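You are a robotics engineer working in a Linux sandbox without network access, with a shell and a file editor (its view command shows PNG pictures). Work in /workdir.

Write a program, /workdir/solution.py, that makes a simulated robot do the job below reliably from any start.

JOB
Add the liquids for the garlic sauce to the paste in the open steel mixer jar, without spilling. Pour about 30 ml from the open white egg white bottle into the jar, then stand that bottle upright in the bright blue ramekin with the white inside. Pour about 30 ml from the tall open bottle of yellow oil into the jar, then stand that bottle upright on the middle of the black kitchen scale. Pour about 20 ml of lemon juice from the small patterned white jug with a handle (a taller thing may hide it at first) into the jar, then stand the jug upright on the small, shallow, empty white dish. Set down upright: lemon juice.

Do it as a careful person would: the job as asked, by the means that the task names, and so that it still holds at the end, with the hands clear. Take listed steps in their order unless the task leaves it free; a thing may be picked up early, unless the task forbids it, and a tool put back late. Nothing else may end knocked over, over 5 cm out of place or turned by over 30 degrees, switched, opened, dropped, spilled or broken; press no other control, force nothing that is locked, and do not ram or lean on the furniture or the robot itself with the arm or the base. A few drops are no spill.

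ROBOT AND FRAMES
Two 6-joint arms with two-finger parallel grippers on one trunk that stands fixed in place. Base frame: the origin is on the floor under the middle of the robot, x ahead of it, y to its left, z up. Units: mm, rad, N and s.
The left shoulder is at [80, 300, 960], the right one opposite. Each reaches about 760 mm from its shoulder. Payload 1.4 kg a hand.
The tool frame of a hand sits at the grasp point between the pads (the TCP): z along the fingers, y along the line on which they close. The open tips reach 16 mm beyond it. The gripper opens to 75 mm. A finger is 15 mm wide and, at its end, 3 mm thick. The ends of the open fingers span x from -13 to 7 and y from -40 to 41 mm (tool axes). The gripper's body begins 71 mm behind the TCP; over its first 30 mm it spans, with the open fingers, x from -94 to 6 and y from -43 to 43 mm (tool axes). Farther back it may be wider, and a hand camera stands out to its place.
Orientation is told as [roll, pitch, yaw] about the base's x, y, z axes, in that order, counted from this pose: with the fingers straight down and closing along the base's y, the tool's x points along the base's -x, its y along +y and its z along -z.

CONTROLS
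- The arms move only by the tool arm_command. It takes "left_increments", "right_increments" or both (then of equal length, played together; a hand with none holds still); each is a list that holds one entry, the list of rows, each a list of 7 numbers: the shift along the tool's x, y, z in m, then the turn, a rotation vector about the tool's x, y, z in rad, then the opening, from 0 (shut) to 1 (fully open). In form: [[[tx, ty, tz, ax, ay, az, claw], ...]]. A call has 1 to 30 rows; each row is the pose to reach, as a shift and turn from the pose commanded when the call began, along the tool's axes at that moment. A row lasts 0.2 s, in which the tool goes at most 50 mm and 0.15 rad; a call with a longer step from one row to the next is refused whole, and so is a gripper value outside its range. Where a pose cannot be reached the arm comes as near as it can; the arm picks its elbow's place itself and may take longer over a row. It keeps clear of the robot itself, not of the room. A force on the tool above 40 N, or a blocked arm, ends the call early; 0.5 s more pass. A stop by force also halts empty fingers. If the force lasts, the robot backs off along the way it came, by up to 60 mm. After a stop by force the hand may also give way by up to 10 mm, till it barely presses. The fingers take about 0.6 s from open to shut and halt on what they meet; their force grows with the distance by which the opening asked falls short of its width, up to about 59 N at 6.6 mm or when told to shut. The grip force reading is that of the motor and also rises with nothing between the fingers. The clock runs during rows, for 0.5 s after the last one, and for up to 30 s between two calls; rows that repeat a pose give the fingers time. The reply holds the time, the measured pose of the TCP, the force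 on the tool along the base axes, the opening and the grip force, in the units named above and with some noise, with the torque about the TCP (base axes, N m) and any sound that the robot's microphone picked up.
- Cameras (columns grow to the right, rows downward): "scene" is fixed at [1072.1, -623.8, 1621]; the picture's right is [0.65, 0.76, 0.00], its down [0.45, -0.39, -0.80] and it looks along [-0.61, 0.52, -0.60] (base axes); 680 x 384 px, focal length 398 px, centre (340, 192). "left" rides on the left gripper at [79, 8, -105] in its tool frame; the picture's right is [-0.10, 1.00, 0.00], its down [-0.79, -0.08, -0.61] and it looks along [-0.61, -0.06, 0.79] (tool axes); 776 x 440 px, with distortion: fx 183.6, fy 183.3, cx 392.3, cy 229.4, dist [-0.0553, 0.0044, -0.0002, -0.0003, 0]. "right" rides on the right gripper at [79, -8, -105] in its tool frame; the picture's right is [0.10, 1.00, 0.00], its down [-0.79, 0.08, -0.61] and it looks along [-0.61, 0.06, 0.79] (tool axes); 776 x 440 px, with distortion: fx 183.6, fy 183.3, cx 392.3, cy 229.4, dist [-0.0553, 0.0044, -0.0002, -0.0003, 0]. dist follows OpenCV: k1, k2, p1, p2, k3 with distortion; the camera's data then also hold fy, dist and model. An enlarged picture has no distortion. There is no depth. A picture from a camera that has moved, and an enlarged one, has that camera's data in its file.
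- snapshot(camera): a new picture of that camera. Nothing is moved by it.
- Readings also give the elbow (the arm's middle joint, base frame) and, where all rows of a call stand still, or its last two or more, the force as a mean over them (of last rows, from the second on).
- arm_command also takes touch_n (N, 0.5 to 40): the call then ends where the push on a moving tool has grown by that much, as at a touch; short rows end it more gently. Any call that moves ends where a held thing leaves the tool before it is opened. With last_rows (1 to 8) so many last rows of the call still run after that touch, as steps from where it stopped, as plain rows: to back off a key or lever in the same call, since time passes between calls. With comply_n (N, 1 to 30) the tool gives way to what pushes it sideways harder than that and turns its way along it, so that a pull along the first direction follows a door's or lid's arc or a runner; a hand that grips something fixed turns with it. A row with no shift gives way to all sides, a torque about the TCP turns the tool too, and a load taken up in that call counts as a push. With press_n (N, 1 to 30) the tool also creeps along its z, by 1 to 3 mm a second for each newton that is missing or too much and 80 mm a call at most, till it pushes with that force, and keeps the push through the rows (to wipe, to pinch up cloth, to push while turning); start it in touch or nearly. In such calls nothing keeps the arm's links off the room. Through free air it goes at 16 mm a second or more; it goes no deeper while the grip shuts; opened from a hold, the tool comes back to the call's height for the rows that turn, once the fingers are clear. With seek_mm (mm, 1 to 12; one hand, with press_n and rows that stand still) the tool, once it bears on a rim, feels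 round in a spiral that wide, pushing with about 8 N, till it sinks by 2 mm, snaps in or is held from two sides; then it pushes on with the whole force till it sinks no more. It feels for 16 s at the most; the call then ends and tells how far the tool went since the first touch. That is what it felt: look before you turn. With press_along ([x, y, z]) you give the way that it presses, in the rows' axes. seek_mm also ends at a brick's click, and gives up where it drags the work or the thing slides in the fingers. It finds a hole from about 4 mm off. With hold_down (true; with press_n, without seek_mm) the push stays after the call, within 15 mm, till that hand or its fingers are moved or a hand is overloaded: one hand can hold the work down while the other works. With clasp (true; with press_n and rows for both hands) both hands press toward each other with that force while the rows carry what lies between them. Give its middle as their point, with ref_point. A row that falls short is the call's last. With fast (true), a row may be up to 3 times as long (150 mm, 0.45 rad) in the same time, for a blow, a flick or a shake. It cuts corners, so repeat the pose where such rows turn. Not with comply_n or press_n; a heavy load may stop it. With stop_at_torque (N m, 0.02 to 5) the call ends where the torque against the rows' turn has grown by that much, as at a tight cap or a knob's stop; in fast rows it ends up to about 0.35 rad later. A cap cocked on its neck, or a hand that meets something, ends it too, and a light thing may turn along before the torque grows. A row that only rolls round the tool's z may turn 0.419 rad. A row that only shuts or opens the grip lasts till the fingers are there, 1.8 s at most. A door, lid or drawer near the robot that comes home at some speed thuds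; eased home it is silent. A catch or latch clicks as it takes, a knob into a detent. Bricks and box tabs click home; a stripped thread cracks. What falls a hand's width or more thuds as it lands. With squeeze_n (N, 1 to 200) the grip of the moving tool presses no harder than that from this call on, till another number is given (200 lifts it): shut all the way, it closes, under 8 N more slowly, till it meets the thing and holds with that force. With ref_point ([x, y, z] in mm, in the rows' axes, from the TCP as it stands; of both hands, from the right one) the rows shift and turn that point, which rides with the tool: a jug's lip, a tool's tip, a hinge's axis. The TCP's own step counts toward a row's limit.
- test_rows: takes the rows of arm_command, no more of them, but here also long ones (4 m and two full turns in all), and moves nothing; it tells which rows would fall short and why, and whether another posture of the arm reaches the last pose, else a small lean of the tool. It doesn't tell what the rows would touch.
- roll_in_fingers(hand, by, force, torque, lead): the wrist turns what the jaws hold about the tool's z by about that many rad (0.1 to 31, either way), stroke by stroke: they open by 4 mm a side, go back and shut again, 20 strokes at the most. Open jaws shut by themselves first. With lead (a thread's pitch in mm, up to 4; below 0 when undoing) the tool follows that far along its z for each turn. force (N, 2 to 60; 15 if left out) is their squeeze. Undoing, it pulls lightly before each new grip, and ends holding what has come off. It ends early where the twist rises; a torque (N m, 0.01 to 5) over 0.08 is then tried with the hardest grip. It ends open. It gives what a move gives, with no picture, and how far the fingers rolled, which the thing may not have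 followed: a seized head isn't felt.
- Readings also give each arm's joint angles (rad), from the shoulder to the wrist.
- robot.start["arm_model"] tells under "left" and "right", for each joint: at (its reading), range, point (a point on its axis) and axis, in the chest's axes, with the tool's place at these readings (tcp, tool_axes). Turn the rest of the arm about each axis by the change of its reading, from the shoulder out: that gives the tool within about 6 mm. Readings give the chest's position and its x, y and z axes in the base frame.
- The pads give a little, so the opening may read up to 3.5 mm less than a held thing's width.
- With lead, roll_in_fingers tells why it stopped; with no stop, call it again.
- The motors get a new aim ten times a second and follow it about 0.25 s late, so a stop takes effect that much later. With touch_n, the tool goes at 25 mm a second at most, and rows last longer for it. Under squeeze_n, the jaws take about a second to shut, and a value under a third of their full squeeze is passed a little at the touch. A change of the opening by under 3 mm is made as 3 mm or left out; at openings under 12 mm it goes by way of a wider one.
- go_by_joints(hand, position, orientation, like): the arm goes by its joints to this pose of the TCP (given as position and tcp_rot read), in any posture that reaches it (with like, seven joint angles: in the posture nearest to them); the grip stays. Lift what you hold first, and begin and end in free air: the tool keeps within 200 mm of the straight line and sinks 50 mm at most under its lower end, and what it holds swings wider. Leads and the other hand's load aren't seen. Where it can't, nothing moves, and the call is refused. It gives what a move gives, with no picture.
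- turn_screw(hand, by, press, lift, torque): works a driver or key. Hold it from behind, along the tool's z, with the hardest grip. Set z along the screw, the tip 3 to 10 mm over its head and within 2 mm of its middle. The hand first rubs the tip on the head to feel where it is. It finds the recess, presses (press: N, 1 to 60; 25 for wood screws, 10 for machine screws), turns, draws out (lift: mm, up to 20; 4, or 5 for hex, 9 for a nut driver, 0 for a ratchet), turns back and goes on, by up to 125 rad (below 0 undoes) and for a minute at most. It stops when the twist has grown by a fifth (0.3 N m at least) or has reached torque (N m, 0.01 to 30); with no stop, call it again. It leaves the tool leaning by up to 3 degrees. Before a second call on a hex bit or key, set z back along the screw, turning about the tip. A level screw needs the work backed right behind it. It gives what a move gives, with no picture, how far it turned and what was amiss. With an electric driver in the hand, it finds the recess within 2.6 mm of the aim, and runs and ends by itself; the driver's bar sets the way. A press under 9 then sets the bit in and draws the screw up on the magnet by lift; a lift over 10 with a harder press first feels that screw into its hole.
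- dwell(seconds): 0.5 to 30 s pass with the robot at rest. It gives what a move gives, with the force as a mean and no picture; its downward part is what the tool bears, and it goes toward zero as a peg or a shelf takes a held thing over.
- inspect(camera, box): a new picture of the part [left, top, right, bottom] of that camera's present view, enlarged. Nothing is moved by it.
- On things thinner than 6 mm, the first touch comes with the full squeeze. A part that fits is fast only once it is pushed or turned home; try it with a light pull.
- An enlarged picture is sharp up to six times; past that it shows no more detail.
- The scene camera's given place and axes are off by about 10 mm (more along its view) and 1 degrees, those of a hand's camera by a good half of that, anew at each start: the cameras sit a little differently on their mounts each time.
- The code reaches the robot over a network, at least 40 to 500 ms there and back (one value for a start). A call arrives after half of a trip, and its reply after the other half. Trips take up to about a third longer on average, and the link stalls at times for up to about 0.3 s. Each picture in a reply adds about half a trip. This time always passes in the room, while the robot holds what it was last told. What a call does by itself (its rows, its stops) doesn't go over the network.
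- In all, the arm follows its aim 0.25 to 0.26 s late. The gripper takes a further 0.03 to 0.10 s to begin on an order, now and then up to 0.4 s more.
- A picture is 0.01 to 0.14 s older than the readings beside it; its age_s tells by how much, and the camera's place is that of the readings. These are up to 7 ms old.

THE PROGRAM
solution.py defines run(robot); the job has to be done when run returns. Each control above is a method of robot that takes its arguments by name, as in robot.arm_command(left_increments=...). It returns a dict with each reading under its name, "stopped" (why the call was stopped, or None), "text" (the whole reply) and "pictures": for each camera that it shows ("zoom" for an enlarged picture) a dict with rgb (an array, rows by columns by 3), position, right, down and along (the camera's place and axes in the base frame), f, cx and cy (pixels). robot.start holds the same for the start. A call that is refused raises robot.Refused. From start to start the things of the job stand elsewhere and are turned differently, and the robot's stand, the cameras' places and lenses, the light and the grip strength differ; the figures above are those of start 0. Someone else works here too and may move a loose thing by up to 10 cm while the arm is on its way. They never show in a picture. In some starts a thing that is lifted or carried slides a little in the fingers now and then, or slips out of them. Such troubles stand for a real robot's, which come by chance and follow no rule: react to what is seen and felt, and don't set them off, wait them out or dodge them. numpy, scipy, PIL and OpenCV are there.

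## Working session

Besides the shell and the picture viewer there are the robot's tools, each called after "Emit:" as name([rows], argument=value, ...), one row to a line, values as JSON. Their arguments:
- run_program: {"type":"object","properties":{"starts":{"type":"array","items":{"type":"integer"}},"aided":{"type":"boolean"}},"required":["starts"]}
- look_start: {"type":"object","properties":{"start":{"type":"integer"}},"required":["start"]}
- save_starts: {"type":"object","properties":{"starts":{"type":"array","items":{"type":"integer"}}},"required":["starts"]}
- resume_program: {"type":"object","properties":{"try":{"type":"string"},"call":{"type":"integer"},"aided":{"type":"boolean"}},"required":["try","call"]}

Start 0 reads:
t: 0.0
left_position: [305.2, 300.1, 884.8]
left_tcp_rot: [0.007, 0.002, -0.009]
left_ft_force: [-0.2, 0.0, 0.2]
left_torque: [0.02, 0.04, -0.01]
left_gripper_width: 75.0
left_finger_force: 0.1
left_joint angles: [0.005, 0.138, 0.0, 2.065, 0.941, 1.578, -0.003]
left_elbow: [115.9, 300.1, 1221.1]
right_position: [399.1, -303.1, 885.4]
right_tcp_rot: [-0.005, -0.008, 0.0]
right_ft_force: [0.1, 0.1, 0.1]
right_torque: [0.06, -0.01, -0.02]
right_gripper_width: 75.0
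right_finger_force: 0.1
right_joint angles: [-0.005, 0.466, 0.0, 1.627, 1.042, 1.576, -0.005]
right_elbow: [199.0, -300.9, 1196.0]
chest position: [0.1, 0.1, 959.9]
chest axes: [[1.0, 0.0, 0.0], [0.0, 1.0, 0.0], [0.0, 0.0, 1.0]]
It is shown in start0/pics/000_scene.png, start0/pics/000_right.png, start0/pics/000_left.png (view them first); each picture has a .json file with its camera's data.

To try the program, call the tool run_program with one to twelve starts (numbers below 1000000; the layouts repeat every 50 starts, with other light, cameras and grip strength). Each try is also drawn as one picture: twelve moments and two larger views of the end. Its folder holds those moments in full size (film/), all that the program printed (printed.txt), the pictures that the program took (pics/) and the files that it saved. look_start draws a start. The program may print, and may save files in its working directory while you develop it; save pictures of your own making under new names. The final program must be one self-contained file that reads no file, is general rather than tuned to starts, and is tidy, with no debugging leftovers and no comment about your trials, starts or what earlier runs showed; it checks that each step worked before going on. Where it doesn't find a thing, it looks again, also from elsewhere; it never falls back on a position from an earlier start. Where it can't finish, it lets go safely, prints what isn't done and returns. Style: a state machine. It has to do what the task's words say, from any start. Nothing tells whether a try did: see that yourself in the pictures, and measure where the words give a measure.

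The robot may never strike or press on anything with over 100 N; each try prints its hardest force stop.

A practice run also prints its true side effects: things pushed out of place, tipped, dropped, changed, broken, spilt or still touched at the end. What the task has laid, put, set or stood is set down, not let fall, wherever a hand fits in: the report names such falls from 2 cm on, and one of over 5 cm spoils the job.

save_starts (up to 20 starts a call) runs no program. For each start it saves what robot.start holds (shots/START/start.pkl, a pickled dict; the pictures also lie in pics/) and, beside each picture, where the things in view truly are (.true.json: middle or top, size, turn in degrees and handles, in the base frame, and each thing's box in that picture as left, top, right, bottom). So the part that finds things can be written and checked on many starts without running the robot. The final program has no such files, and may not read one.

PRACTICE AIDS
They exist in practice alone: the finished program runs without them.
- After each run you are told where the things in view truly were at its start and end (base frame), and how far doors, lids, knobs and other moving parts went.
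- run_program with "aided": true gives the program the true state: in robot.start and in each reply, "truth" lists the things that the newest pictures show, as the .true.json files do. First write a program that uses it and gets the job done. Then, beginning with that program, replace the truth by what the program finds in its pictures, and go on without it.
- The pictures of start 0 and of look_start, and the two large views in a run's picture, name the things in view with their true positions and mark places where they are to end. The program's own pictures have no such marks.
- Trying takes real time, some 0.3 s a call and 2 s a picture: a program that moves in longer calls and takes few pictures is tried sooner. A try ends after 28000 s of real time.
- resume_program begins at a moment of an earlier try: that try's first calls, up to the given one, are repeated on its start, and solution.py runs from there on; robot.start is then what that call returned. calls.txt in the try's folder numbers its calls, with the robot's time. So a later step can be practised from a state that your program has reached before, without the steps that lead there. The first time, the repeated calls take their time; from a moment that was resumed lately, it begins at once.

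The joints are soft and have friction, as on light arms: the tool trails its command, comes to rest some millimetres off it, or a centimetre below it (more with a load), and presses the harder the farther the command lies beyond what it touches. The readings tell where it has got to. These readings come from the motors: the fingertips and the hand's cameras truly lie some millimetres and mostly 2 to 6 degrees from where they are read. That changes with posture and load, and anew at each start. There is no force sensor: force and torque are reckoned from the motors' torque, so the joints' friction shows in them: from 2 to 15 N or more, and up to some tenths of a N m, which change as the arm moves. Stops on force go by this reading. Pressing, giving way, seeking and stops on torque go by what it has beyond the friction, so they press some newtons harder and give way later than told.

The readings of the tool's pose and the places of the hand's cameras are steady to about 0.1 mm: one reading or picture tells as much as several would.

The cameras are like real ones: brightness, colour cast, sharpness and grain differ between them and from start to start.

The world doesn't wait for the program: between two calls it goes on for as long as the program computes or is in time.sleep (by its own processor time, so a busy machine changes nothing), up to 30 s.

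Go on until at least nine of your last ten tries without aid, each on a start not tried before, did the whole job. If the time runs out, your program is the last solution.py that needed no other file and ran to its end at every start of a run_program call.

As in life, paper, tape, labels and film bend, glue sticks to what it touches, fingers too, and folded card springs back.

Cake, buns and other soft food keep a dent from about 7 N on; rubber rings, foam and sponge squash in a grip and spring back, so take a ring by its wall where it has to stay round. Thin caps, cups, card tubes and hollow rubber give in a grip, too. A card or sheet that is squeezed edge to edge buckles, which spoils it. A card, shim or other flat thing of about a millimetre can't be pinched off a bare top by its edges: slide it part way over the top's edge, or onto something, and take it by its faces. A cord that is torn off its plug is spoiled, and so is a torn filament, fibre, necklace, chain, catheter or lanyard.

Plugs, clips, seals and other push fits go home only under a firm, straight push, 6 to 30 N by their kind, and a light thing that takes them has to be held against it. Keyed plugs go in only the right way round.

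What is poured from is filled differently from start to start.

```bash
cd /workdir; ls -laR . | head -50; cat start0/pics/*.json; nproc; free -g; python3 -c "import cv2, scipy, numpy; print(cv2.__version__, scipy.__version__, numpy.__version__)"; pip list 2>/dev/null
```

```text
.:
total 16
drwxr-xr-x  4 agent agent 4096 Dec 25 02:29 .
drwxr-xr-x 22 root  root  4096 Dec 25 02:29 ..
drwxr-xr-x  2 agent agent 4096 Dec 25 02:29 pics
drwxr-xr-x  3 agent agent 4096 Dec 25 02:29 start0

./pics:
total 8
drwxr-xr-x 2 agent agent 4096 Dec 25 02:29 .
drwxr-xr-x 4 agent agent 4096 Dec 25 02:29 ..

./start0:
total 12
drwxr-xr-x 3 agent agent 4096 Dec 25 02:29 .
drwxr-xr-x 4 agent agent 4096 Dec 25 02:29 ..
drwxr-xr-x 2 agent agent 4096 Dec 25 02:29 pics

./start0/pics:
total 1388
drwxr-xr-x 2 agent agent   4096 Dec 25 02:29 .
drwxr-xr-x 3 agent agent   4096 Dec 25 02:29 ..
-rw-r--r-- 1 agent agent    274 Jan  1  1970 000_left.json
-rw-r--r-- 1 agent agent 426623 Jan  1  1970 000_left.png
-rw-r--r-- 1 agent agent    276 Jan  1  1970 000_right.json
-rw-r--r-- 1 agent agent 530098 Jan  1  1970 000_right.png
-rw-r--r-- 1 agent agent    194 Jan  1  1970 000_scene.json
-rw-r--r-- 1 agent agent 437884 Jan  1  1970 000_scene.png
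{"position": [226.9, 307.6, 990.1], "right": [0.1047, 0.9945, 0.0077], "down": [0.7867, -0.0876, 0.611], "along": [0.6084, -0.058, -0.7915], "f": 183.6, "cx": 392.3, "cy": 229.4, "fy": 183.3, "dist": [-0.0553, 0.0044, -0.0002, -0.0003, 0], "model": "radial", "age_s": 0.108}{"position": [318.4, -309.8, 989.5], "right": [-0.098, 0.9952, -0.0069], "down": [0.7814, 0.0812, 0.6187], "along": [0.6163, 0.0552, -0.7856], "f": 183.6, "cx": 392.3, "cy": 229.4, "fy": 183.3, "dist": [-0.0553, 0.0044, -0.0002, -0.0003, 0], "model": "radial", "age_s": 0.133}{"position": [1072.1, -623.8, 1621.0], "right": [0.653, 0.7573, 0.0], "down": [0.4535, -0.391, -0.8009], "along": [-0.6066, 0.523, -0.5988], "f": 398.3, "cx": 340.0, "cy": 192.0, "age_s": 0.131}2
               total        used        free      shared  buff/cache   available
Mem:               3           0           3           0           0           3
Swap:              0           0           0
4.12.0 1.16.1 2.3.5
```

View /workdir/start0/pics/000_scene.png

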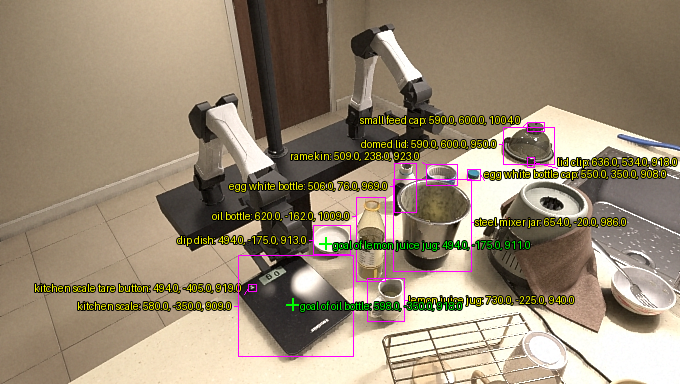

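View /workdir/start0/pics/000_right.png

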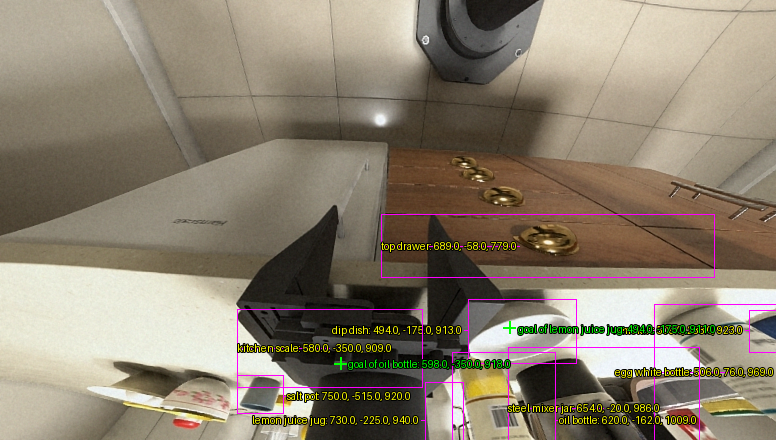

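View /workdir/start0/pics/000_left.png

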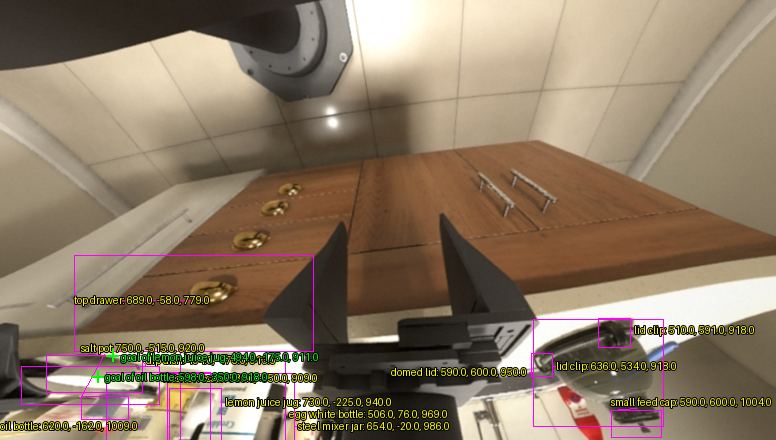

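Emit:
save_starts(starts=[0,1,2,3,4,5,6,7,8,9,10,11,12,13,14,15,16,17,18,19])

```text
shots/0: start.pkl, pics/000_scene.true.json, pics/000_right.true.json, pics/000_left.true.json
shots/1: start.pkl, pics/000_scene.true.json, pics/000_right.true.json, pics/000_left.true.json
shots/2: start.pkl, pics/000_scene.true.json, pics/000_right.true.json, pics/000_left.true.json
shots/3: start.pkl, pics/000_scene.true.json, pics/000_right.true.json, pics/000_left.true.json
shots/4: start.pkl, pics/000_scene.true.json, pics/000_right.true.json, pics/000_left.true.json
shots/5: start.pkl, pics/000_scene.true.json, pics/000_right.true.json, pics/000_left.true.json
shots/6: start.pkl, pics/000_scene.true.json, pics/000_right.true.json, pics/000_left.true.json
shots/7: start.pkl, pics/000_scene.true.json, pics/000_right.true.json, pics/000_left.true.json
shots/8: start.pkl, pics/000_scene.true.json, pics/000_right.true.json, pics/000_left.true.json
shots/9: start.pkl, pics/000_scene.true.json, pics/000_right.true.json, pics/000_left.true.json
shots/10: start.pkl, pics/000_scene.true.json, pics/000_right.true.json, pics/000_left.true.json
shots/11: start.pkl, pics/000_scene.true.json, pics/000_right.true.json, pics/000_left.true.json
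shots/12: start.pkl, pics/000_scene.true.json, pics/000_right.true.json, pics/000_left.true.json
shots/13: start.pkl, pics/000_scene.true.json, pics/000_right.true.json, pics/000_left.true.json
shots/14: start.pkl, pics/000_scene.true.json, pics/000_right.true.json, pics/000_left.true.json
shots/15: start.pkl, pics/000_scene.true.json, pics/000_right.true.json, pics/000_left.true.json
shots/16: start.pkl, pics/000_scene.true.json, pics/000_right.true.json, pics/000_left.true.json
shots/17: start.pkl, pics/000_scene.true.json, pics/000_right.true.json, pics/000_left.true.json
shots/18: start.pkl, pics/000_scene.true.json, pics/000_right.true.json, pics/000_left.true.json
shots/19: start.pkl, pics/000_scene.true.json, pics/000_right.true.json, pics/000_left.true.json
```

```bash
cd /workdir; cat shots/0/pics/000_scene.true.json; echo; python3 -c "
import pickle
s=pickle.load(open('shots/0/start.pkl','rb'))
for k,v in s.items():
    if k=='pictures':
        for c,p in v.items(): print(c,{a:(b if a!='rgb' else b.shape) for a,b in p.items()})
    else: print(k,':',v)
"
```

```text
{"time_s": 0.0, "things": [{"name": "egg white bottle", "centre": [506.0, 76.0, 969.0], "size": [56.0, 56.0, 138.0], "yaw": -94.0, "tilt": 0, "foot_top_z": [900.0, 1038.0], "box": [394, 163, 416, 212]}, {"name": "steel mixer jar", "centre": [654.0, -20.0, 986.0], "size": [192.0, 160.0, 171.0], "yaw": -180.0, "tilt": 0, "foot_top_z": [900.0, 1071.0], "handles": [[568.0, -20.0, 1003.0]], "box": [393, 179, 471, 271]}, {"name": "ramekin", "centre": [509.0, 238.0, 923.0], "size": [90.0, 88.0, 46.0], "yaw": 171.0, "tilt": 0, "foot_top_z": [900.0, 946.0], "box": [426, 164, 457, 185]}, {"name": "oil bottle", "centre": [620.0, -162.0, 1009.0], "size": [62.0, 62.0, 218.0], "yaw": 151.0, "tilt": 0, "foot_top_z":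 [900.0, 1118.0], "box": [356, 197, 385, 281]}, {"name": "kitchen scale pan", "top": [598.0, -350.0, 918.0], "size": [146.0, 140.0], "yaw": -90.0}, {"name": "lemon juice jug", "centre": [730.0, -225.0, 940.0], "size": [92.0, 60.0, 80.0], "yaw": -90.0, "tilt": 0, "foot_top_z": [900.0, 980.0], "handles": [[730.0, -267.0, 951.0]], "box": [367, 278, 404, 321]}, {"name": "dip dish", "centre": [494.0, -175.0, 913.0], "size": [95.0, 93.0, 26.0], "yaw": -171.0, "tilt": 0, "foot_top_z": [900.0, 926.0], "box": [313, 225, 350, 254]}, {"name": "kitchen scale tare button", "centre": [494.0, -405.0, 919.0], "handles": [[494.0, -405.0, 921.0]], "moves": "slides", "axis": [0.0, 0.0, -1.0], "now": -0.0, "shut_open": [0.0, 2.0], "box": [248, 284, 256, 291]}, {"name": "kitchen scale", "centre": [580.0, -350.0, 909.0], "size": [170.0, 220.0, 18.0], "yaw": -90.0, "tilt": 0, "foot_top_z": [900.0, 918.0], "box": [238, 255, 353, 356]}, {"name": "egg white bottle cap", "centre": [550.0, 350.0, 908.0], "size": [36.0, 36.0, 16.0], "yaw": -90.0, "tilt": 0, "foot_top_z": [900.0, 916.0], "box": [467, 169, 480, 180]}, {"name": "lid clip", "centre": [510.0, 591.0, 918.0], "handles": [[506.0, 590.0, 902.0]], "moves": "turns", "axis": [-0.11, 0.99, 0.0], "pivot": [517.0, 592.0, 925.0], "now": 0.0, "shut_open": [0.0, 95.0]}, {"name": "top drawer", "centre": [689.0, -58.0, 779.0], "handles": [[457.0, -58.0, 794.0]], "moves": "slides", "axis": [-1.0, 0.0, 0.0], "now": 0.0, "shut_open": [0.0, 475.0]}, {"name": "lid clip", "centre": [636.0, 534.0, 918.0], "handles": [[638.0, 530.0, 902.0]], "moves": "turns", "axis": [-0.82, -0.57, 0.0], "pivot": [632.0, 539.0, 925.0], "now": 0.0, "shut_open": [0.0, 95.0], "box": [527, 157, 534, 167]}, {"name": "salt pot", "centre": [750.0, -515.0, 920.0], "size": [56.0, 55.0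, 40.0], "yaw": -90.0, "tilt": 0, "foot_top_z": [900.0, 940.0]}, {"name": "domed lid", "centre": [590.0, 600.0, 950.0], "size": [160.0, 160.0, 98.0], "yaw": -90.0, "tilt": 0, "foot_top_z": [901.0, 999.0], "box": [503, 127, 554, 164]}, {"name": "small feed cap", "centre": [590.0, 600.0, 1004.0], "size": [52.0, 52.0, 27.0], "yaw": -90.0, "tilt": 0, "foot_top_z": [991.0, 1018.0], "box": [527, 122, 544, 131]}]}
stopped : None
text : t: 0.0
left_position: [305.2, 300.1, 884.8]
left_tcp_rot: [0.007, 0.002, -0.009]
left_ft_force: [-0.2, 0.0, 0.2]
left_torque: [0.02, 0.04, -0.01]
left_gripper_width: 75.0
left_finger_force: 0.1
left_joint angles: [0.005, 0.138, 0.0, 2.065, 0.941, 1.578, -0.003]
left_elbow: [115.9, 300.1, 1221.1]
right_position: [399.1, -303.1, 885.4]
right_tcp_rot: [-0.005, -0.008, 0.0]
right_ft_force: [0.1, 0.1, 0.1]
right_torque: [0.06, -0.01, -0.02]
right_gripper_width: 75.0
right_finger_force: 0.1
right_joint angles: [-0.005, 0.466, 0.0, 1.627, 1.042, 1.576, -0.005]
right_elbow: [199.0, -300.9, 1196.0]
chest position: [0.1, 0.1, 959.9]
chest axes: [[1.0, 0.0, 0.0], [0.0, 1.0, 0.0], [0.0, 0.0, 1.0]]
t : 0.0
left_position : [305.2, 300.1, 884.8]
left_tcp_rot : [0.007, 0.002, -0.009]
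left_ft_force : [-0.2, 0.0, 0.2]
left_torque : [0.02, 0.04, -0.01]
left_gripper_width : 75.0
left_finger_force : 0.1
left_joint angles : [0.005, 0.138, 0.0, 2.065, 0.941, 1.578, -0.003]
left_elbow : [115.9, 300.1, 1221.1]
right_position : [399.1, -303.1, 885.4]
right_tcp_rot : [-0.005, -0.008, 0.0]
right_ft_force : [0.1, 0.1, 0.1]
right_torque : [0.06, -0.01, -0.02]
right_gripper_width : 75.0
right_finger_force : 0.1
right_joint angles : [-0.005, 0.466, 0.0, 1.627, 1.042, 1.576, -0.005]
right_elbow : [199.0, -300.9, 1196.0]
chest position : [0.1, 0.1, 959.9]
chest axes : [[1.0, 0.0, 0.0], [0.0, 1.0, 0.0], [0.0, 0.0, 1.0]]
scene {'position': array([1072.1, -623.8, 1621. ]), 'right': array([0.653 , 0.7573, 0.    ]), 'down': array([ 0.4535, -0.391 , -0.8009]), 'along': array([-0.6066,  0.523 , -0.5988]), 'f': 398.3, 'cx': 340.0, 'cy': 192.0, 'age_s': 0.131, 'rgb': (384, 680, 3)}
right {'position': array([ 318.4, -309.8,  989.5]), 'right': array([-0.098 ,  0.9952, -0.0069]), 'down': array([0.7814, 0.0812, 0.6187]), 'along': array([ 0.6163,  0.0552, -0.7856]), 'f': 183.6, 'cx': 392.3, 'cy': 229.4, 'fy': 183.3, 'dist': array([-0.0553,  0.0044, -0.0002, -0.0003,  0.    ]), 'model': 'radial', 'age_s': 0.133, 'rgb': (440, 776, 3)}
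left {'position': array([226.9, 307.6, 990.1]), 'right': array([0.1047, 0.9945, 0.0077]), 'down': array([ 0.7867, -0.0876,  0.611 ]), 'along': array([ 0.6084, -0.058 , -0.7915]), 'f': 183.6, 'cx': 392.3, 'cy': 229.4, 'fy': 183.3, 'dist': array([-0.0553,  0.0044, -0.0002, -0.0003,  0.    ]), 'model': 'radial', 'age_s': 0.108, 'rgb': (440, 776, 3)}
arm_model : {'left': {'at': [0.00524, 0.13771, 0.0, 2.06455, 0.94021, 1.57848, -0.00297], 'range': [[-2.58309, 3.01942], [-1.53589, 2.05949], [0.0, 0.0], [0.03491, 3.05433], [-1.53589, 1.53589], [0.03491, 3.10669], [-2.05949, 2.05949]], 'point': [[60.0, 300.0, -40.9], [80.0, 299.9, 0.0], [80.0, 299.9, 0.0], [116.3, 299.7, 261.5], [349.4, 298.5, 165.3], [388.9, 298.3, 91.3], [349.3, 298.8, 56.0]], 'axis': [[0.0, 0.0, -1.0], [0.0052, 1.0, 0.0], [0.0, 0.0, 0.0], [0.0052, 1.0, 0.0], [0.0052, 1.0, 0.0], [1.0, -0.0052, -0.0009], [0.0009, -0.0077, 1.0]], 'slides': [False, False, False, False, False, False, False], 'tcp': [305.2, 300.1, -75.0], 'tool_axes': [[-1.0, 0.0082, 0.001], [0.0082, 0.9999, 0.0076], [-0.0009, 0.0077, -1.0]]}, 'right': {'at': [-0.00524, 0.46548, 0.0, 1.62612, 1.04109, 1.57656, -0.00489], 'range': [[-2.58309, 3.01942], [-1.53589, 2.05949], [0.0, 0.0], [0.03491, 3.05433], [-1.53589, 1.53589], [0.03491, 3.10669], [-2.05949, 2.05949]], 'point': [[60.0, -300.0, -40.9], [80.0, -300.1, 0.0], [80.0, -300.1, 0.0], [198.5, -300.7, 235.9], [440.9, -302.0, 166.0], [481.0, -302.2, 92.4], [441.8, -302.2, 56.8]], 'axis': [[0.0, 0.0, 1.0], [0.0053, 1.0, 0.0], [0.0, 0.0, 0.0], [0.0053, 1.0, 0.0], [0.0053, 1.0, 0.0], [-0.9999, 0.0053, -0.0088], [0.0088, -0.0059, -0.9999]], 'slides': [False, False, False, False, False, False, False], 'tcp': [399.0, -303.0, -74.6], 'tool_axes': [[-1.0, 0.0004, -0.0088], [0.0004, 1.0, -0.0059], [0.0088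, -0.0059, -0.9999]]}}
```

Emit:
save_starts(starts=[20,21,22,23,24,25,26,27,28,29])

```text
shots/20: start.pkl, pics/000_scene.true.json, pics/000_right.true.json, pics/000_left.true.json
shots/21: start.pkl, pics/000_scene.true.json, pics/000_right.true.json, pics/000_left.true.json
shots/22: start.pkl, pics/000_scene.true.json, pics/000_right.true.json, pics/000_left.true.json
shots/23: start.pkl, pics/000_scene.true.json, pics/000_right.true.json, pics/000_left.true.json
shots/24: start.pkl, pics/000_scene.true.json, pics/000_right.true.json, pics/000_left.true.json
shots/25: start.pkl, pics/000_scene.true.json, pics/000_right.true.json, pics/000_left.true.json
shots/26: start.pkl, pics/000_scene.true.json, pics/000_right.true.json, pics/000_left.true.json
shots/27: start.pkl, pics/000_scene.true.json, pics/000_right.true.json, pics/000_left.true.json
shots/28: start.pkl, pics/000_scene.true.json, pics/000_right.true.json, pics/000_left.true.json
shots/29: start.pkl, pics/000_scene.true.json, pics/000_right.true.json, pics/000_left.true.json
```

```bash
cd /workdir; python3 -c "
import json,pickle
names=['egg white bottle','steel mixer jar','ramekin','oil bottle','lemon juice jug','dip dish','kitchen scale']
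for n in names:
  print(n)
  for s in range(30):
    T=json.load(open(f'shots/{s}/pics/000_scene.true.json'))['things']
    for t in T:
      if t['name']==n: print('  ',s,t['centre'],t['size'],t['yaw'],t.get('handles',''),t.get('box'))
"
```

```text
egg white bottle
   0 [506.0, 76.0, 969.0] [56.0, 56.0, 138.0] -94.0  [394, 163, 416, 212]
   1 [414.0, 143.0, 969.0] [56.0, 56.0, 138.0] -56.0  [398, 148, 419, 170]
   2 [507.0, 181.0, 969.0] [56.0, 56.0, 138.0] -60.0  [409, 145, 431, 179]
   3 [419.0, 245.0, 969.0] [56.0, 56.0, 138.0] -5.0  [298, 136, 318, 177]
   4 [438.0, 259.0, 969.0] [56.0, 56.0, 138.0] -98.0  [400, 93, 423, 134]
   5 [468.0, 152.0, 969.0] [56.0, 56.0, 138.0] 167.0  [403, 152, 423, 172]
   6 [556.0, 177.0, 969.0] [56.0, 56.0, 138.0] -76.0  [275, 248, 301, 290]
   7 [581.0, 133.0, 969.0] [56.0, 56.0, 138.0] -128.0  [442, 253, 478, 306]
   8 [435.0, 125.0, 969.0] [56.0, 56.0, 138.0] -135.0  [369, 128, 389, 166]
   9 [390.0, 174.0, 969.0] [56.0, 56.0, 138.0] -60.0  [342, 118, 360, 151]
   10 [659.0, 166.0, 969.0] [56.0, 56.0, 138.0] -116.0  [424, 153, 443, 197]
   11 [498.0, 159.0, 969.0] [56.0, 56.0, 138.0] -141.0  [299, 238, 323, 272]
   12 [524.0, 246.0, 969.0] [56.0, 56.0, 138.0] 160.0  [454, 163, 486, 210]
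   13 [571.0, 164.0, 969.0] [56.0, 56.0, 138.0] 155.0  [296, 233, 320, 284]
   14 [568.0, 173.0, 969.0] [56.0, 56.0, 138.0] 112.0  [383, 104, 405, 144]
   15 [440.0, 207.0, 969.0] [56.0, 56.0, 138.0] -19.0  [421, 142, 447, 186]
   16 [620.0, 163.0, 969.0] [56.0, 56.0, 138.0] -93.0  [295, 141, 314, 184]
   17 [521.0, 155.0, 969.0] [56.0, 56.0, 138.0] -87.0  [281, 215, 306, 262]
   18 [596.0, 139.0, 969.0] [56.0, 56.0, 138.0] 82.0  [421, 174, 446, 213]
   19 [502.0, 216.0, 969.0] [56.0, 56.0, 138.0] 16.0  [291, 226, 310, 263]
   20 [675.0, 169.0, 969.0] [56.0, 56.0, 138.0] 44.0  [312, 134, 331, 178]
   21 [400.0, 151.0, 969.0] [56.0, 56.0, 138.0] 19.0  [392, 129, 412, 161]
   22 [590.0, 248.0, 969.0] [56.0, 56.0, 138.0] -148.0  [301, 302, 335, 375]
   23 [545.0, 188.0, 969.0] [56.0, 56.0, 138.0] 8.0  [428, 167, 452, 213]
   24 [558.0, 60.0, 969.0] [56.0, 56.0, 138.0] 166.0  [300, 158, 323, 207]
   25 [673.0, 178.0, 969.0] [56.0, 56.0, 138.0] 123.0  [261, 264, 291, 313]
   26 [436.0, 294.0, 969.0] [56.0, 56.0, 138.0] -125.0  [429, 128, 453, 172]
   27 [626.0, 120.0, 969.0] [56.0, 56.0, 138.0] -161.0  [374, 119, 396, 156]
   28 [539.0, 123.0, 969.0] [56.0, 56.0, 138.0] 10.0  [390, 169, 418, 217]
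   29 [547.0, 118.0, 969.0] [56.0, 56.0, 138.0] -42.0  [251, 215, 278, 255]
steel mixer jar
   0 [654.0, -20.0, 986.0] [192.0, 160.0, 171.0] -180.0 [[568.0, -20.0, 1003.0]] [393, 179, 471, 271]
   1 [504.0, -20.0, 986.0] [192.0, 160.0, 171.0] -180.0 [[418.0, -20.0, 1003.0]] [376, 168, 452, 251]
   2 [554.0, -20.0, 986.0] [192.0, 160.0, 171.0] -180.0 [[468.0, -20.0, 1003.0]] [364, 170, 437, 251]
   3 [527.0, 11.0, 986.0] [192.0, 160.0, 171.0] -179.0 [[441.0, 10.0, 1003.0]] [348, 151, 417, 226]
   4 [554.0, -20.0, 986.0] [192.0, 160.0, 171.0] -180.0 [[468.0, -20.0, 1003.0]] [372, 157, 450, 234]
   5 [541.0, 4.0, 986.0] [192.0, 160.0, 171.0] 87.0 [[545.0, 90.0, 1003.0]] [377, 169, 442, 248]
   6 [554.0, -20.0, 986.0] [192.0, 160.0, 171.0] -180.0 [[468.0, -20.0, 1003.0]] [254, 159, 329, 234]
   7 [554.0, -20.0, 986.0] [192.0, 160.0, 171.0] -180.0 [[468.0, -20.0, 1003.0]] [348, 217, 435, 326]
   8 [554.0, -20.0, 986.0] [192.0, 160.0, 171.0] -180.0 [[468.0, -20.0, 1003.0]] [371, 149, 447, 227]
   9 [459.0, 19.0, 986.0] [192.0, 160.0, 171.0] -175.0 [[373.0, 11.0, 1003.0]] [332, 133, 402, 205]
   10 [630.0, -3.0, 986.0] [192.0, 160.0, 171.0] 176.0 [[544.0, 3.0, 1003.0]] [365, 159, 436, 239]
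   11 [654.0, -20.0, 986.0] [192.0, 160.0, 171.0] -180.0 [[568.0, -20.0, 1003.0]] [274, 145, 338, 218]
   12 [654.0, -20.0, 986.0] [192.0, 160.0, 171.0] -180.0 [[568.0, -20.0, 1003.0]] [345, 202, 428, 303]
   13 [607.0, -2.0, 986.0] [192.0, 160.0, 171.0] -3.0 [[693.0, -7.0, 1003.0]] [262, 165, 336, 242]
   14 [554.0, -20.0, 986.0] [192.0, 160.0, 171.0] -180.0 [[468.0, -20.0, 1003.0]] [368, 131, 449, 211]
   15 [554.0, -20.0, 986.0] [192.0, 160.0, 171.0] -180.0 [[468.0, -20.0, 1003.0]] [373, 189, 448, 275]
   16 [619.0, 20.0, 986.0] [192.0, 160.0, 171.0] 176.0 [[533.0, 26.0, 1003.0]] [300, 143, 373, 223]
   17 [554.0, 30.0, 986.0] [192.0, 160.0, 171.0] -180.0 [[468.0, 30.0, 1003.0]] [276, 153, 345, 232]
   18 [463.0, 11.0, 986.0] [192.0, 160.0, 171.0] 178.0 [[377.0, 14.0, 1003.0]] [347, 155, 411, 227]
   19 [480.0, 77.0, 986.0] [192.0, 160.0, 171.0] 178.0 [[394.0, 80.0, 1003.0]] [286, 175, 345, 238]
   20 [654.0, -20.0, 986.0] [192.0, 160.0, 171.0] -180.0 [[568.0, -20.0, 1003.0]] [322, 147, 392, 226]
   21 [479.0, -34.0, 986.0] [192.0, 160.0, 171.0] -8.0 [[564.0, -47.0, 1003.0]] [355, 152, 416, 223]
   22 [554.0, 80.0, 986.0] [192.0, 160.0, 171.0] -180.0 [[468.0, 80.0, 1003.0]] [242, 202, 343, 313]
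   23 [554.0, -20.0, 986.0] [192.0, 160.0, 171.0] -180.0 [[468.0, -20.0, 1003.0]] [362, 183, 435, 270]
   24 [554.0, -70.0, 986.0] [192.0, 160.0, 171.0] -180.0 [[468.0, -70.0, 1003.0]] [316, 152, 388, 240]
   25 [628.0, 5.0, 986.0] [192.0, 160.0, 171.0] 170.0 [[543.0, 19.0, 1003.0]] [254, 172, 338, 258]
   26 [551.0, 12.0, 986.0] [192.0, 160.0, 171.0] -89.0 [[553.0, -74.0, 1003.0]] [388, 167, 459, 251]
   27 [654.0, -20.0, 986.0] [192.0, 160.0, 171.0] -180.0 [[568.0, -20.0, 1003.0]] [363, 132, 443, 212]
   28 [654.0, -20.0, 986.0] [192.0, 160.0, 171.0] -180.0 [[568.0, -20.0, 1003.0]] [328, 198, 412, 299]
   29 [554.0, -20.0, 986.0] [192.0, 160.0, 171.0] -180.0 [[468.0, -20.0, 1003.0]] [240, 146, 313, 220]
ramekin
   0 [509.0, 238.0, 923.0] [90.0, 88.0, 46.0] 171.0  [426, 164, 457, 185]
   1 [529.0, 198.0, 923.0] [90.0, 88.0, 46.0] -90.0  [439, 172, 466, 203]
   2 [568.0, 311.0, 923.0] [90.0, 88.0, 46.0] -142.0  [441, 148, 473, 178]
   3 [574.0, 319.0, 923.0] [90.0, 88.0, 46.0] -45.0  [328, 116, 357, 146]
   4 [586.0, 296.0, 923.0] [90.0, 88.0, 46.0] -176.0  [443, 118, 476, 150]
   5 [579.0, 184.0, 923.0] [90.0, 88.0, 46.0] 73.0  [437, 178, 464, 209]
   6 [560.0, 290.0, 923.0] [90.0, 88.0, 46.0] 144.0  [263, 298, 302, 342]
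   7 [442.0, 266.0, 923.0] [90.0, 88.0, 46.0] 175.0  [469, 208, 511, 249]
   8 [584.0, 339.0, 923.0] [90.0, 88.0, 46.0] -10.0  [427, 114, 456, 141]
   9 [530.0, 264.0, 923.0] [90.0, 88.0, 46.0] 166.0  [382, 122, 408, 148]
   10 [674.0, 342.0, 923.0] [90.0, 88.0, 46.0] 66.0  [444, 143, 475, 171]
   11 [653.0, 297.0, 923.0] [90.0, 88.0, 46.0] -95.0  [209, 255, 246, 295]
   12 [657.0, 177.0, 923.0] [90.0, 88.0, 46.0] 144.0  [442, 228, 485, 271]
   13 [655.0, 343.0, 923.0] [90.0, 88.0, 46.0] 94.0  [239, 310, 283, 359]
   14 [542.0, 293.0, 923.0] [90.0, 88.0, 46.0] 10.0  [363, 93, 392, 123]
   15 [561.0, 281.0, 923.0] [90.0, 88.0, 46.0] -116.0  [465, 170, 502, 206]
   16 [667.0, 282.0, 923.0] [90.0, 88.0, 46.0] -103.0  [281, 127, 311, 157]
   17 [576.0, 330.0, 923.0] [90.0, 88.0, 46.0] -97.0  [207, 265, 248, 306]
   18 [483.0, 257.0, 923.0] [90.0, 88.0, 46.0] 143.0  [406, 148, 434, 176]
   19 [543.0, 386.0, 923.0] [90.0, 88.0, 46.0] 117.0  [259, 277, 289, 309]
   20 [543.0, 249.0, 923.0] [90.0, 88.0, 46.0] 159.0  [256, 154, 286, 185]
   21 [556.0, 208.0, 923.0] [90.0, 88.0, 46.0] -154.0  [435, 156, 466, 187]
   22 [441.0, 302.0, 923.0] [90.0, 88.0, 46.0] 105.0  [383, 314, 436, 372]
   23 [557.0, 354.0, 923.0] [90.0, 88.0, 46.0] -109.0  [459, 161, 492, 191]
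   24 [485.0, 205.0, 923.0] [90.0, 88.0, 46.0] 119.0  [237, 165, 272, 199]
   25 [517.0, 257.0, 923.0] [90.0, 88.0, 46.0] -57.0  [327, 305, 370, 353]
   26 [541.0, 258.0, 923.0] [90.0, 88.0, 46.0] 75.0  [447, 168, 480, 200]
   27 [548.0, 254.0, 923.0] [90.0, 88.0, 46.0] 107.0  [343, 100, 372, 131]
   28 [662.0, 337.0, 923.0] [90.0, 88.0, 46.0] -24.0  [488, 195, 532, 238]
   29 [529.0, 260.0, 923.0] [90.0, 88.0, 46.0] 4.0  [228, 272, 265, 313]
oil bottle
   0 [620.0, -162.0, 1009.0] [62.0, 62.0, 218.0] 151.0  [356, 197, 385, 281]
   1 [493.0, -206.0, 1009.0] [62.0, 62.0, 218.0] 77.0  [349, 210, 378, 286]
   2 [537.0, -210.0, 1009.0] [62.0, 62.0, 218.0] -100.0  [328, 219, 355, 285]
   3 [572.0, -130.0, 1009.0] [62.0, 62.0, 218.0] 97.0  [406, 193, 435, 252]
   4 [535.0, -209.0, 1009.0] [62.0, 62.0, 218.0] 2.0  [349, 227, 377, 278]
   5 [520.0, -158.0, 1009.0] [62.0, 62.0, 218.0] 102.0  [354, 205, 382, 273]
   6 [539.0, -185.0, 1009.0] [62.0, 62.0, 218.0] 62.0  [292, 121, 316, 176]
   7 [545.0, -208.0, 1009.0] [62.0, 62.0, 218.0] -145.0  [274, 243, 310, 321]
   8 [523.0, -149.0, 1009.0] [62.0, 62.0, 218.0] -7.0  [365, 187, 392, 251]
   9 [527.0, -132.0, 1009.0] [62.0, 62.0, 218.0] -89.0  [368, 184, 396, 244]
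   10 [637.0, -170.0, 1009.0] [62.0, 62.0, 218.0] 76.0  [347, 201, 375, 272]
   11 [619.0, -175.0, 1009.0] [62.0, 62.0, 218.0] -120.0  [341, 126, 362, 190]
   12 [626.0, -199.0, 1009.0] [62.0, 62.0, 218.0] 4.0  [278, 228, 313, 293]
   13 [622.0, -179.0, 1009.0] [62.0, 62.0, 218.0] 140.0  [290, 130, 311, 167]
   14 [542.0, -162.0, 1009.0] [62.0, 62.0, 218.0] 9.0  [396, 190, 429, 252]
   15 [551.0, -173.0, 1009.0] [62.0, 62.0, 218.0] -14.0  [335, 235, 364, 296]
   16 [622.0, -152.0, 1009.0] [62.0, 62.0, 218.0] 28.0  [364, 198, 393, 262]
   17 [503.0, -139.0, 1009.0] [62.0, 62.0, 218.0] 0.0  [354, 132, 377, 200]
   18 [594.0, -119.0, 1009.0] [62.0, 62.0, 218.0] 91.0  [370, 217, 400, 273]
   19 [536.0, -162.0, 1009.0] [62.0, 62.0, 218.0] 88.0  [307, 133, 324, 177]
   20 [637.0, -165.0, 1009.0] [62.0, 62.0, 218.0] -116.0  [370, 191, 399, 260]
   21 [537.0, -186.0, 1009.0] [62.0, 62.0, 218.0] 58.0  [354, 218, 380, 267]
   22 [506.0, -92.0, 1009.0] [62.0, 62.0, 218.0] 76.0  [271, 151, 301, 204]
   23 [591.0, -158.0, 1009.0] [62.0, 62.0, 218.0] -98.0  [347, 227, 376, 300]
   24 [552.0, -198.0, 1009.0] [62.0, 62.0, 218.0] 175.0  [374, 188, 405, 265]
   25 [624.0, -154.0, 1009.0] [62.0, 62.0, 218.0] -163.0  [290, 134, 315, 179]
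   26 [529.0, -153.0, 1009.0] [62.0, 62.0, 218.0] 121.0  [349, 207, 377, 281]
   27 [629.0, -203.0, 1009.0] [62.0, 62.0, 218.0] -36.0  [377, 206, 409, 266]
   28 [636.0, -198.0, 1009.0] [62.0, 62.0, 218.0] 172.0  [262, 237, 300, 302]
   29 [598.0, -170.0, 1009.0] [62.0, 62.0, 218.0] -42.0  [275, 112, 301, 160]
lemon juice jug
   0 [730.0, -225.0, 940.0] [92.0, 60.0, 80.0] -90.0 [[730.0, -267.0, 951.0]] [367, 278, 404, 321]
   1 [596.0, -213.0, 940.0] [92.0, 60.0, 80.0] -84.0 [[601.0, -256.0, 951.0]] [387, 266, 415, 306]
   2 [630.0, -225.0, 940.0] [92.0, 60.0, 80.0] -90.0 [[630.0, -267.0, 951.0]] [354, 271, 384, 308]
   3 [639.0, -228.0, 940.0] [92.0, 60.0, 80.0] -88.0 [[641.0, -270.0, 951.0]] [445, 232, 473, 266]
   4 [630.0, -225.0, 940.0] [92.0, 60.0, 80.0] -90.0 [[630.0, -267.0, 951.0]] [382, 265, 408, 302]
   5 [646.0, -201.0, 940.0] [92.0, 60.0, 80.0] -91.0 [[645.0, -243.0, 951.0]] [388, 272, 417, 308]
   6 [649.0, -241.0, 940.0] [92.0, 60.0, 80.0] 81.0 [[656.0, -198.0, 951.0]] [264, 138, 284, 164]
   7 [655.0, -181.0, 940.0] [92.0, 60.0, 80.0] 87.0 [[657.0, -139.0, 951.0]] [290, 326, 339, 368]
   8 [626.0, -185.0, 940.0] [92.0, 60.0, 80.0] 84.0 [[631.0, -142.0, 951.0]] [397, 240, 422, 278]
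   9 [643.0, -205.0, 940.0] [92.0, 60.0, 80.0] -97.0 [[638.0, -248.0, 951.0]] [410, 236, 435, 273]
   10 [741.0, -284.0, 940.0] [92.0, 60.0, 80.0] 81.0 [[748.0, -241.0, 951.0]] [351, 293, 385, 334]
   11 [716.0, -201.0, 940.0] [92.0, 60.0, 80.0] 99.0 [[709.0, -159.0, 951.0]] [326, 141, 342, 169]
   12 [734.0, -208.0, 940.0] [92.0, 60.0, 80.0] 15.0 [[775.0, -198.0, 951.0]] [287, 296, 315, 341]
   13 [730.0, -225.0, 940.0] [92.0, 60.0, 80.0] -90.0 [[730.0, -267.0, 951.0]] [261, 158, 279, 184]
   14 [630.0, -225.0, 940.0] [92.0, 60.0, 80.0] -90.0 [[630.0, -267.0, 951.0]] [436, 228, 464, 269]
   15 [643.0, -202.0, 940.0] [92.0, 60.0, 80.0] -83.0 [[648.0, -245.0, 951.0]] [349, 294, 382, 331]
   16 [730.0, -225.0, 940.0] [92.0, 60.0, 80.0] -90.0 [[730.0, -267.0, 951.0]] [411, 220, 443, 254]
   17 [602.0, -146.0, 940.0] [92.0, 60.0, 80.0] 114.0 [[585.0, -107.0, 951.0]] [332, 151, 350, 181]
   18 [630.0, -225.0, 940.0] [92.0, 60.0, 80.0] -90.0 [[630.0, -267.0, 951.0]] [359, 274, 385, 307]
   19 [632.0, -147.0, 940.0] [92.0, 60.0, 80.0] -14.0 [[674.0, -158.0, 951.0]] [279, 160, 302, 183]
   20 [739.0, -213.0, 940.0] [92.0, 60.0, 80.0] 83.0 [[744.0, -170.0, 951.0]] [414, 218, 441, 255]
   21 [639.0, -240.0, 940.0] [92.0, 60.0, 80.0] -178.0 [[597.0, -241.0, 951.0]] [368, 277, 399, 309]
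   22 [630.0, -92.0, 940.0] [92.0, 60.0, 80.0] 164.0 [[589.0, -80.0, 951.0]] [212, 217, 245, 258]
   23 [640.0, -273.0, 940.0] [92.0, 60.0, 80.0] -82.0 [[646.0, -316.0, 951.0]] [322, 302, 356, 343]
   24 [653.0, -285.0, 940.0] [92.0, 60.0, 80.0] -95.0 [[649.0, -328.0, 951.0]] [425, 218, 460, 254]
   25 [730.0, -225.0, 940.0] [92.0, 60.0, 80.0] -90.0 [[730.0, -267.0, 951.0]] [258, 155, 279, 184]
   26 [638.0, -184.0, 940.0] [92.0, 60.0, 80.0] 92.0 [[637.0, -142.0, 951.0]] [370, 281, 403, 322]
   27 [721.0, -182.0, 940.0] [92.0, 60.0, 80.0] 83.0 [[726.0, -139.0, 951.0]] [414, 222, 440, 262]
   28 [728.0, -201.0, 940.0] [92.0, 60.0, 80.0] 89.0 [[729.0, -159.0, 951.0]] [270, 307, 317, 343]
   29 [646.0, -297.0, 940.0] [92.0, 60.0, 80.0] -83.0 [[651.0, -340.0, 951.0]] [282, 113, 300, 139]
dip dish
   0 [494.0, -175.0, 913.0] [95.0, 93.0, 26.0] -171.0  [313, 225, 350, 254]
   1 [348.0, -175.0, 913.0] [95.0, 93.0, 26.0] -69.0  [305, 221, 342, 250]
   2 [387.0, -150.0, 913.0] [95.0, 93.0, 26.0] -177.0  [296, 209, 331, 238]
   3 [420.0, -148.0, 913.0] [95.0, 93.0, 26.0] 36.0  [356, 251, 391, 278]
   4 [412.0, -180.0, 913.0] [95.0, 93.0, 26.0] 50.0  [308, 215, 344, 248]
   5 [390.0, -97.0, 913.0] [95.0, 93.0, 26.0] -85.0  [324, 207, 358, 235]
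   6 [409.0, -174.0, 913.0] [95.0, 93.0, 26.0] -168.0  [332, 164, 362, 187]
   7 [410.0, -140.0, 913.0] [95.0, 93.0, 26.0] -90.0  [296, 228, 337, 263]
   8 [410.0, -140.0, 913.0] [95.0, 93.0, 26.0] -90.0  [321, 207, 356, 237]
   9 [397.0, -173.0, 913.0] [95.0, 93.0, 26.0] 44.0  [315, 221, 348, 247]
   10 [507.0, -180.0, 913.0] [95.0, 93.0, 26.0] -24.0  [299, 221, 335, 251]
   11 [510.0, -140.0, 913.0] [95.0, 93.0, 26.0] -90.0  [357, 189, 389, 213]
   12 [497.0, -172.0, 913.0] [95.0, 93.0, 26.0] -19.0  [279, 208, 319, 243]
   13 [502.0, -169.0, 913.0] [95.0, 93.0, 26.0] 96.0  [330, 179, 355, 199]
   14 [393.0, -86.0, 913.0] [95.0, 93.0, 26.0] -177.0  [328, 202, 364, 235]
   15 [400.0, -177.0, 913.0] [95.0, 93.0, 26.0] 26.0  [292, 220, 330, 254]
   16 [496.0, -177.0, 913.0] [95.0, 93.0, 26.0] 13.0  [323, 264, 360, 291]
   17 [410.0, -90.0, 913.0] [95.0, 93.0, 26.0] -90.0  [365, 199, 399, 226]
   18 [430.0, -157.0, 913.0] [95.0, 93.0, 26.0] -175.0  [311, 221, 344, 251]
   19 [410.0, -90.0, 913.0] [95.0, 93.0, 26.0] -90.0  [335, 183, 359, 203]
   20 [510.0, -140.0, 913.0] [95.0, 93.0, 26.0] -90.0  [318, 247, 354, 272]
   21 [410.0, -190.0, 913.0] [95.0, 93.0, 26.0] -90.0  [315, 213, 347, 243]
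   22 [410.0, -40.0, 913.0] [95.0, 93.0, 26.0] -90.0  [326, 213, 355, 242]
   23 [406.0, -172.0, 913.0] [95.0, 93.0, 26.0] 0.0  [288, 226, 324, 257]
   24 [420.0, -248.0, 913.0] [95.0, 93.0, 26.0] 5.0  [359, 279, 388, 318]
   25 [522.0, -192.0, 913.0] [95.0, 93.0, 26.0] 1.0  [324, 169, 357, 194]
   26 [393.0, -143.0, 913.0] [95.0, 93.0, 26.0] 7.0  [308, 217, 345, 248]
   27 [510.0, -140.0, 913.0] [95.0, 93.0, 26.0] -90.0  [324, 212, 361, 245]
   28 [515.0, -185.0, 913.0] [95.0, 93.0, 26.0] 35.0  [253, 217, 295, 255]
   29 [390.0, -167.0, 913.0] [95.0, 93.0, 26.0] 0.0  [338, 165, 369, 191]
kitchen scale
   0 [580.0, -350.0, 909.0] [170.0, 220.0, 18.0] -90.0  [238, 255, 353, 356]
   1 [430.0, -350.0, 909.0] [170.0, 220.0, 18.0] -90.0  [246, 256, 361, 356]
   2 [480.0, -350.0, 909.0] [170.0, 220.0, 18.0] -90.0  [230, 254, 340, 354]
   3 [480.0, -350.0, 909.0] [170.0, 220.0, 18.0] -90.0  [391, 279, 487, 370]
   4 [480.0, -350.0, 909.0] [170.0, 220.0, 18.0] -90.0  [259, 257, 366, 355]
   5 [480.0, -350.0, 909.0] [170.0, 220.0, 18.0] -90.0  [251, 260, 361, 362]
   6 [480.0, -350.0, 909.0] [170.0, 220.0, 18.0] -90.0  [294, 122, 357, 157]
   7 [480.0, -350.0, 909.0] [170.0, 220.0, 18.0] -90.0  [183, 244, 269, 344]
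   8 [480.0, -350.0, 909.0] [170.0, 220.0, 18.0] -90.0  [277, 259, 385, 350]
   9 [480.0, -350.0, 909.0] [170.0, 220.0, 18.0] -90.0  [299, 267, 396, 347]
   10 [580.0, -350.0, 909.0] [170.0, 220.0, 18.0] -90.0  [239, 254, 352, 355]
   11 [580.0, -350.0, 909.0] [170.0, 220.0, 18.0] -90.0  [357, 135, 414, 180]
   12 [580.0, -350.0, 909.0] [170.0, 220.0, 18.0] -90.0  [187, 229, 273, 331]
   13 [580.0, -350.0, 909.0] [170.0, 220.0, 18.0] -90.0  [286, 144, 348, 173]
   14 [480.0, -350.0, 909.0] [170.0, 220.0, 18.0] -90.0  [350, 276, 455, 360]
   15 [480.0, -350.0, 909.0] [170.0, 220.0, 18.0] -90.0  [217, 258, 324, 363]
   16 [580.0, -350.0, 909.0] [170.0, 220.0, 18.0] -90.0  [374, 269, 475, 376]
   17 [480.0, -300.0, 909.0] [170.0, 220.0, 18.0] -90.0  [364, 140, 424, 193]
   18 [480.0, -350.0, 909.0] [170.0, 220.0, 18.0] -90.0  [243, 256, 345, 351]
   19 [480.0, -300.0, 909.0] [170.0, 220.0, 18.0] -90.0  [311, 139, 363, 173]
   20 [580.0, -350.0, 909.0] [170.0, 220.0, 18.0] -90.0  [370, 267, 472, 371]
   21 [480.0, -400.0, 909.0] [170.0, 220.0, 18.0] -90.0  [247, 254, 346, 351]
   22 [480.0, -250.0, 909.0] [170.0, 220.0, 18.0] -90.0  [227, 167, 324, 220]
   23 [480.0, -350.0, 909.0] [170.0, 220.0, 18.0] -90.0  [211, 257, 322, 363]
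   24 [480.0, -400.0, 909.0] [170.0, 220.0, 18.0] -90.0  [379, 273, 499, 384]
   25 [580.0, -350.0, 909.0] [170.0, 220.0, 18.0] -90.0  [285, 130, 355, 167]
   26 [480.0, -300.0, 909.0] [170.0, 220.0, 18.0] -90.0  [248, 247, 359, 349]
   27 [580.0, -350.0, 909.0] [170.0, 220.0, 18.0] -90.0  [322, 275, 421, 351]
   28 [580.0, -350.0, 909.0] [170.0, 220.0, 18.0] -90.0  [163, 235, 259, 348]
   29 [480.0, -350.0, 909.0] [170.0, 220.0, 18.0] -90.0  [307, 110, 372, 156]
```

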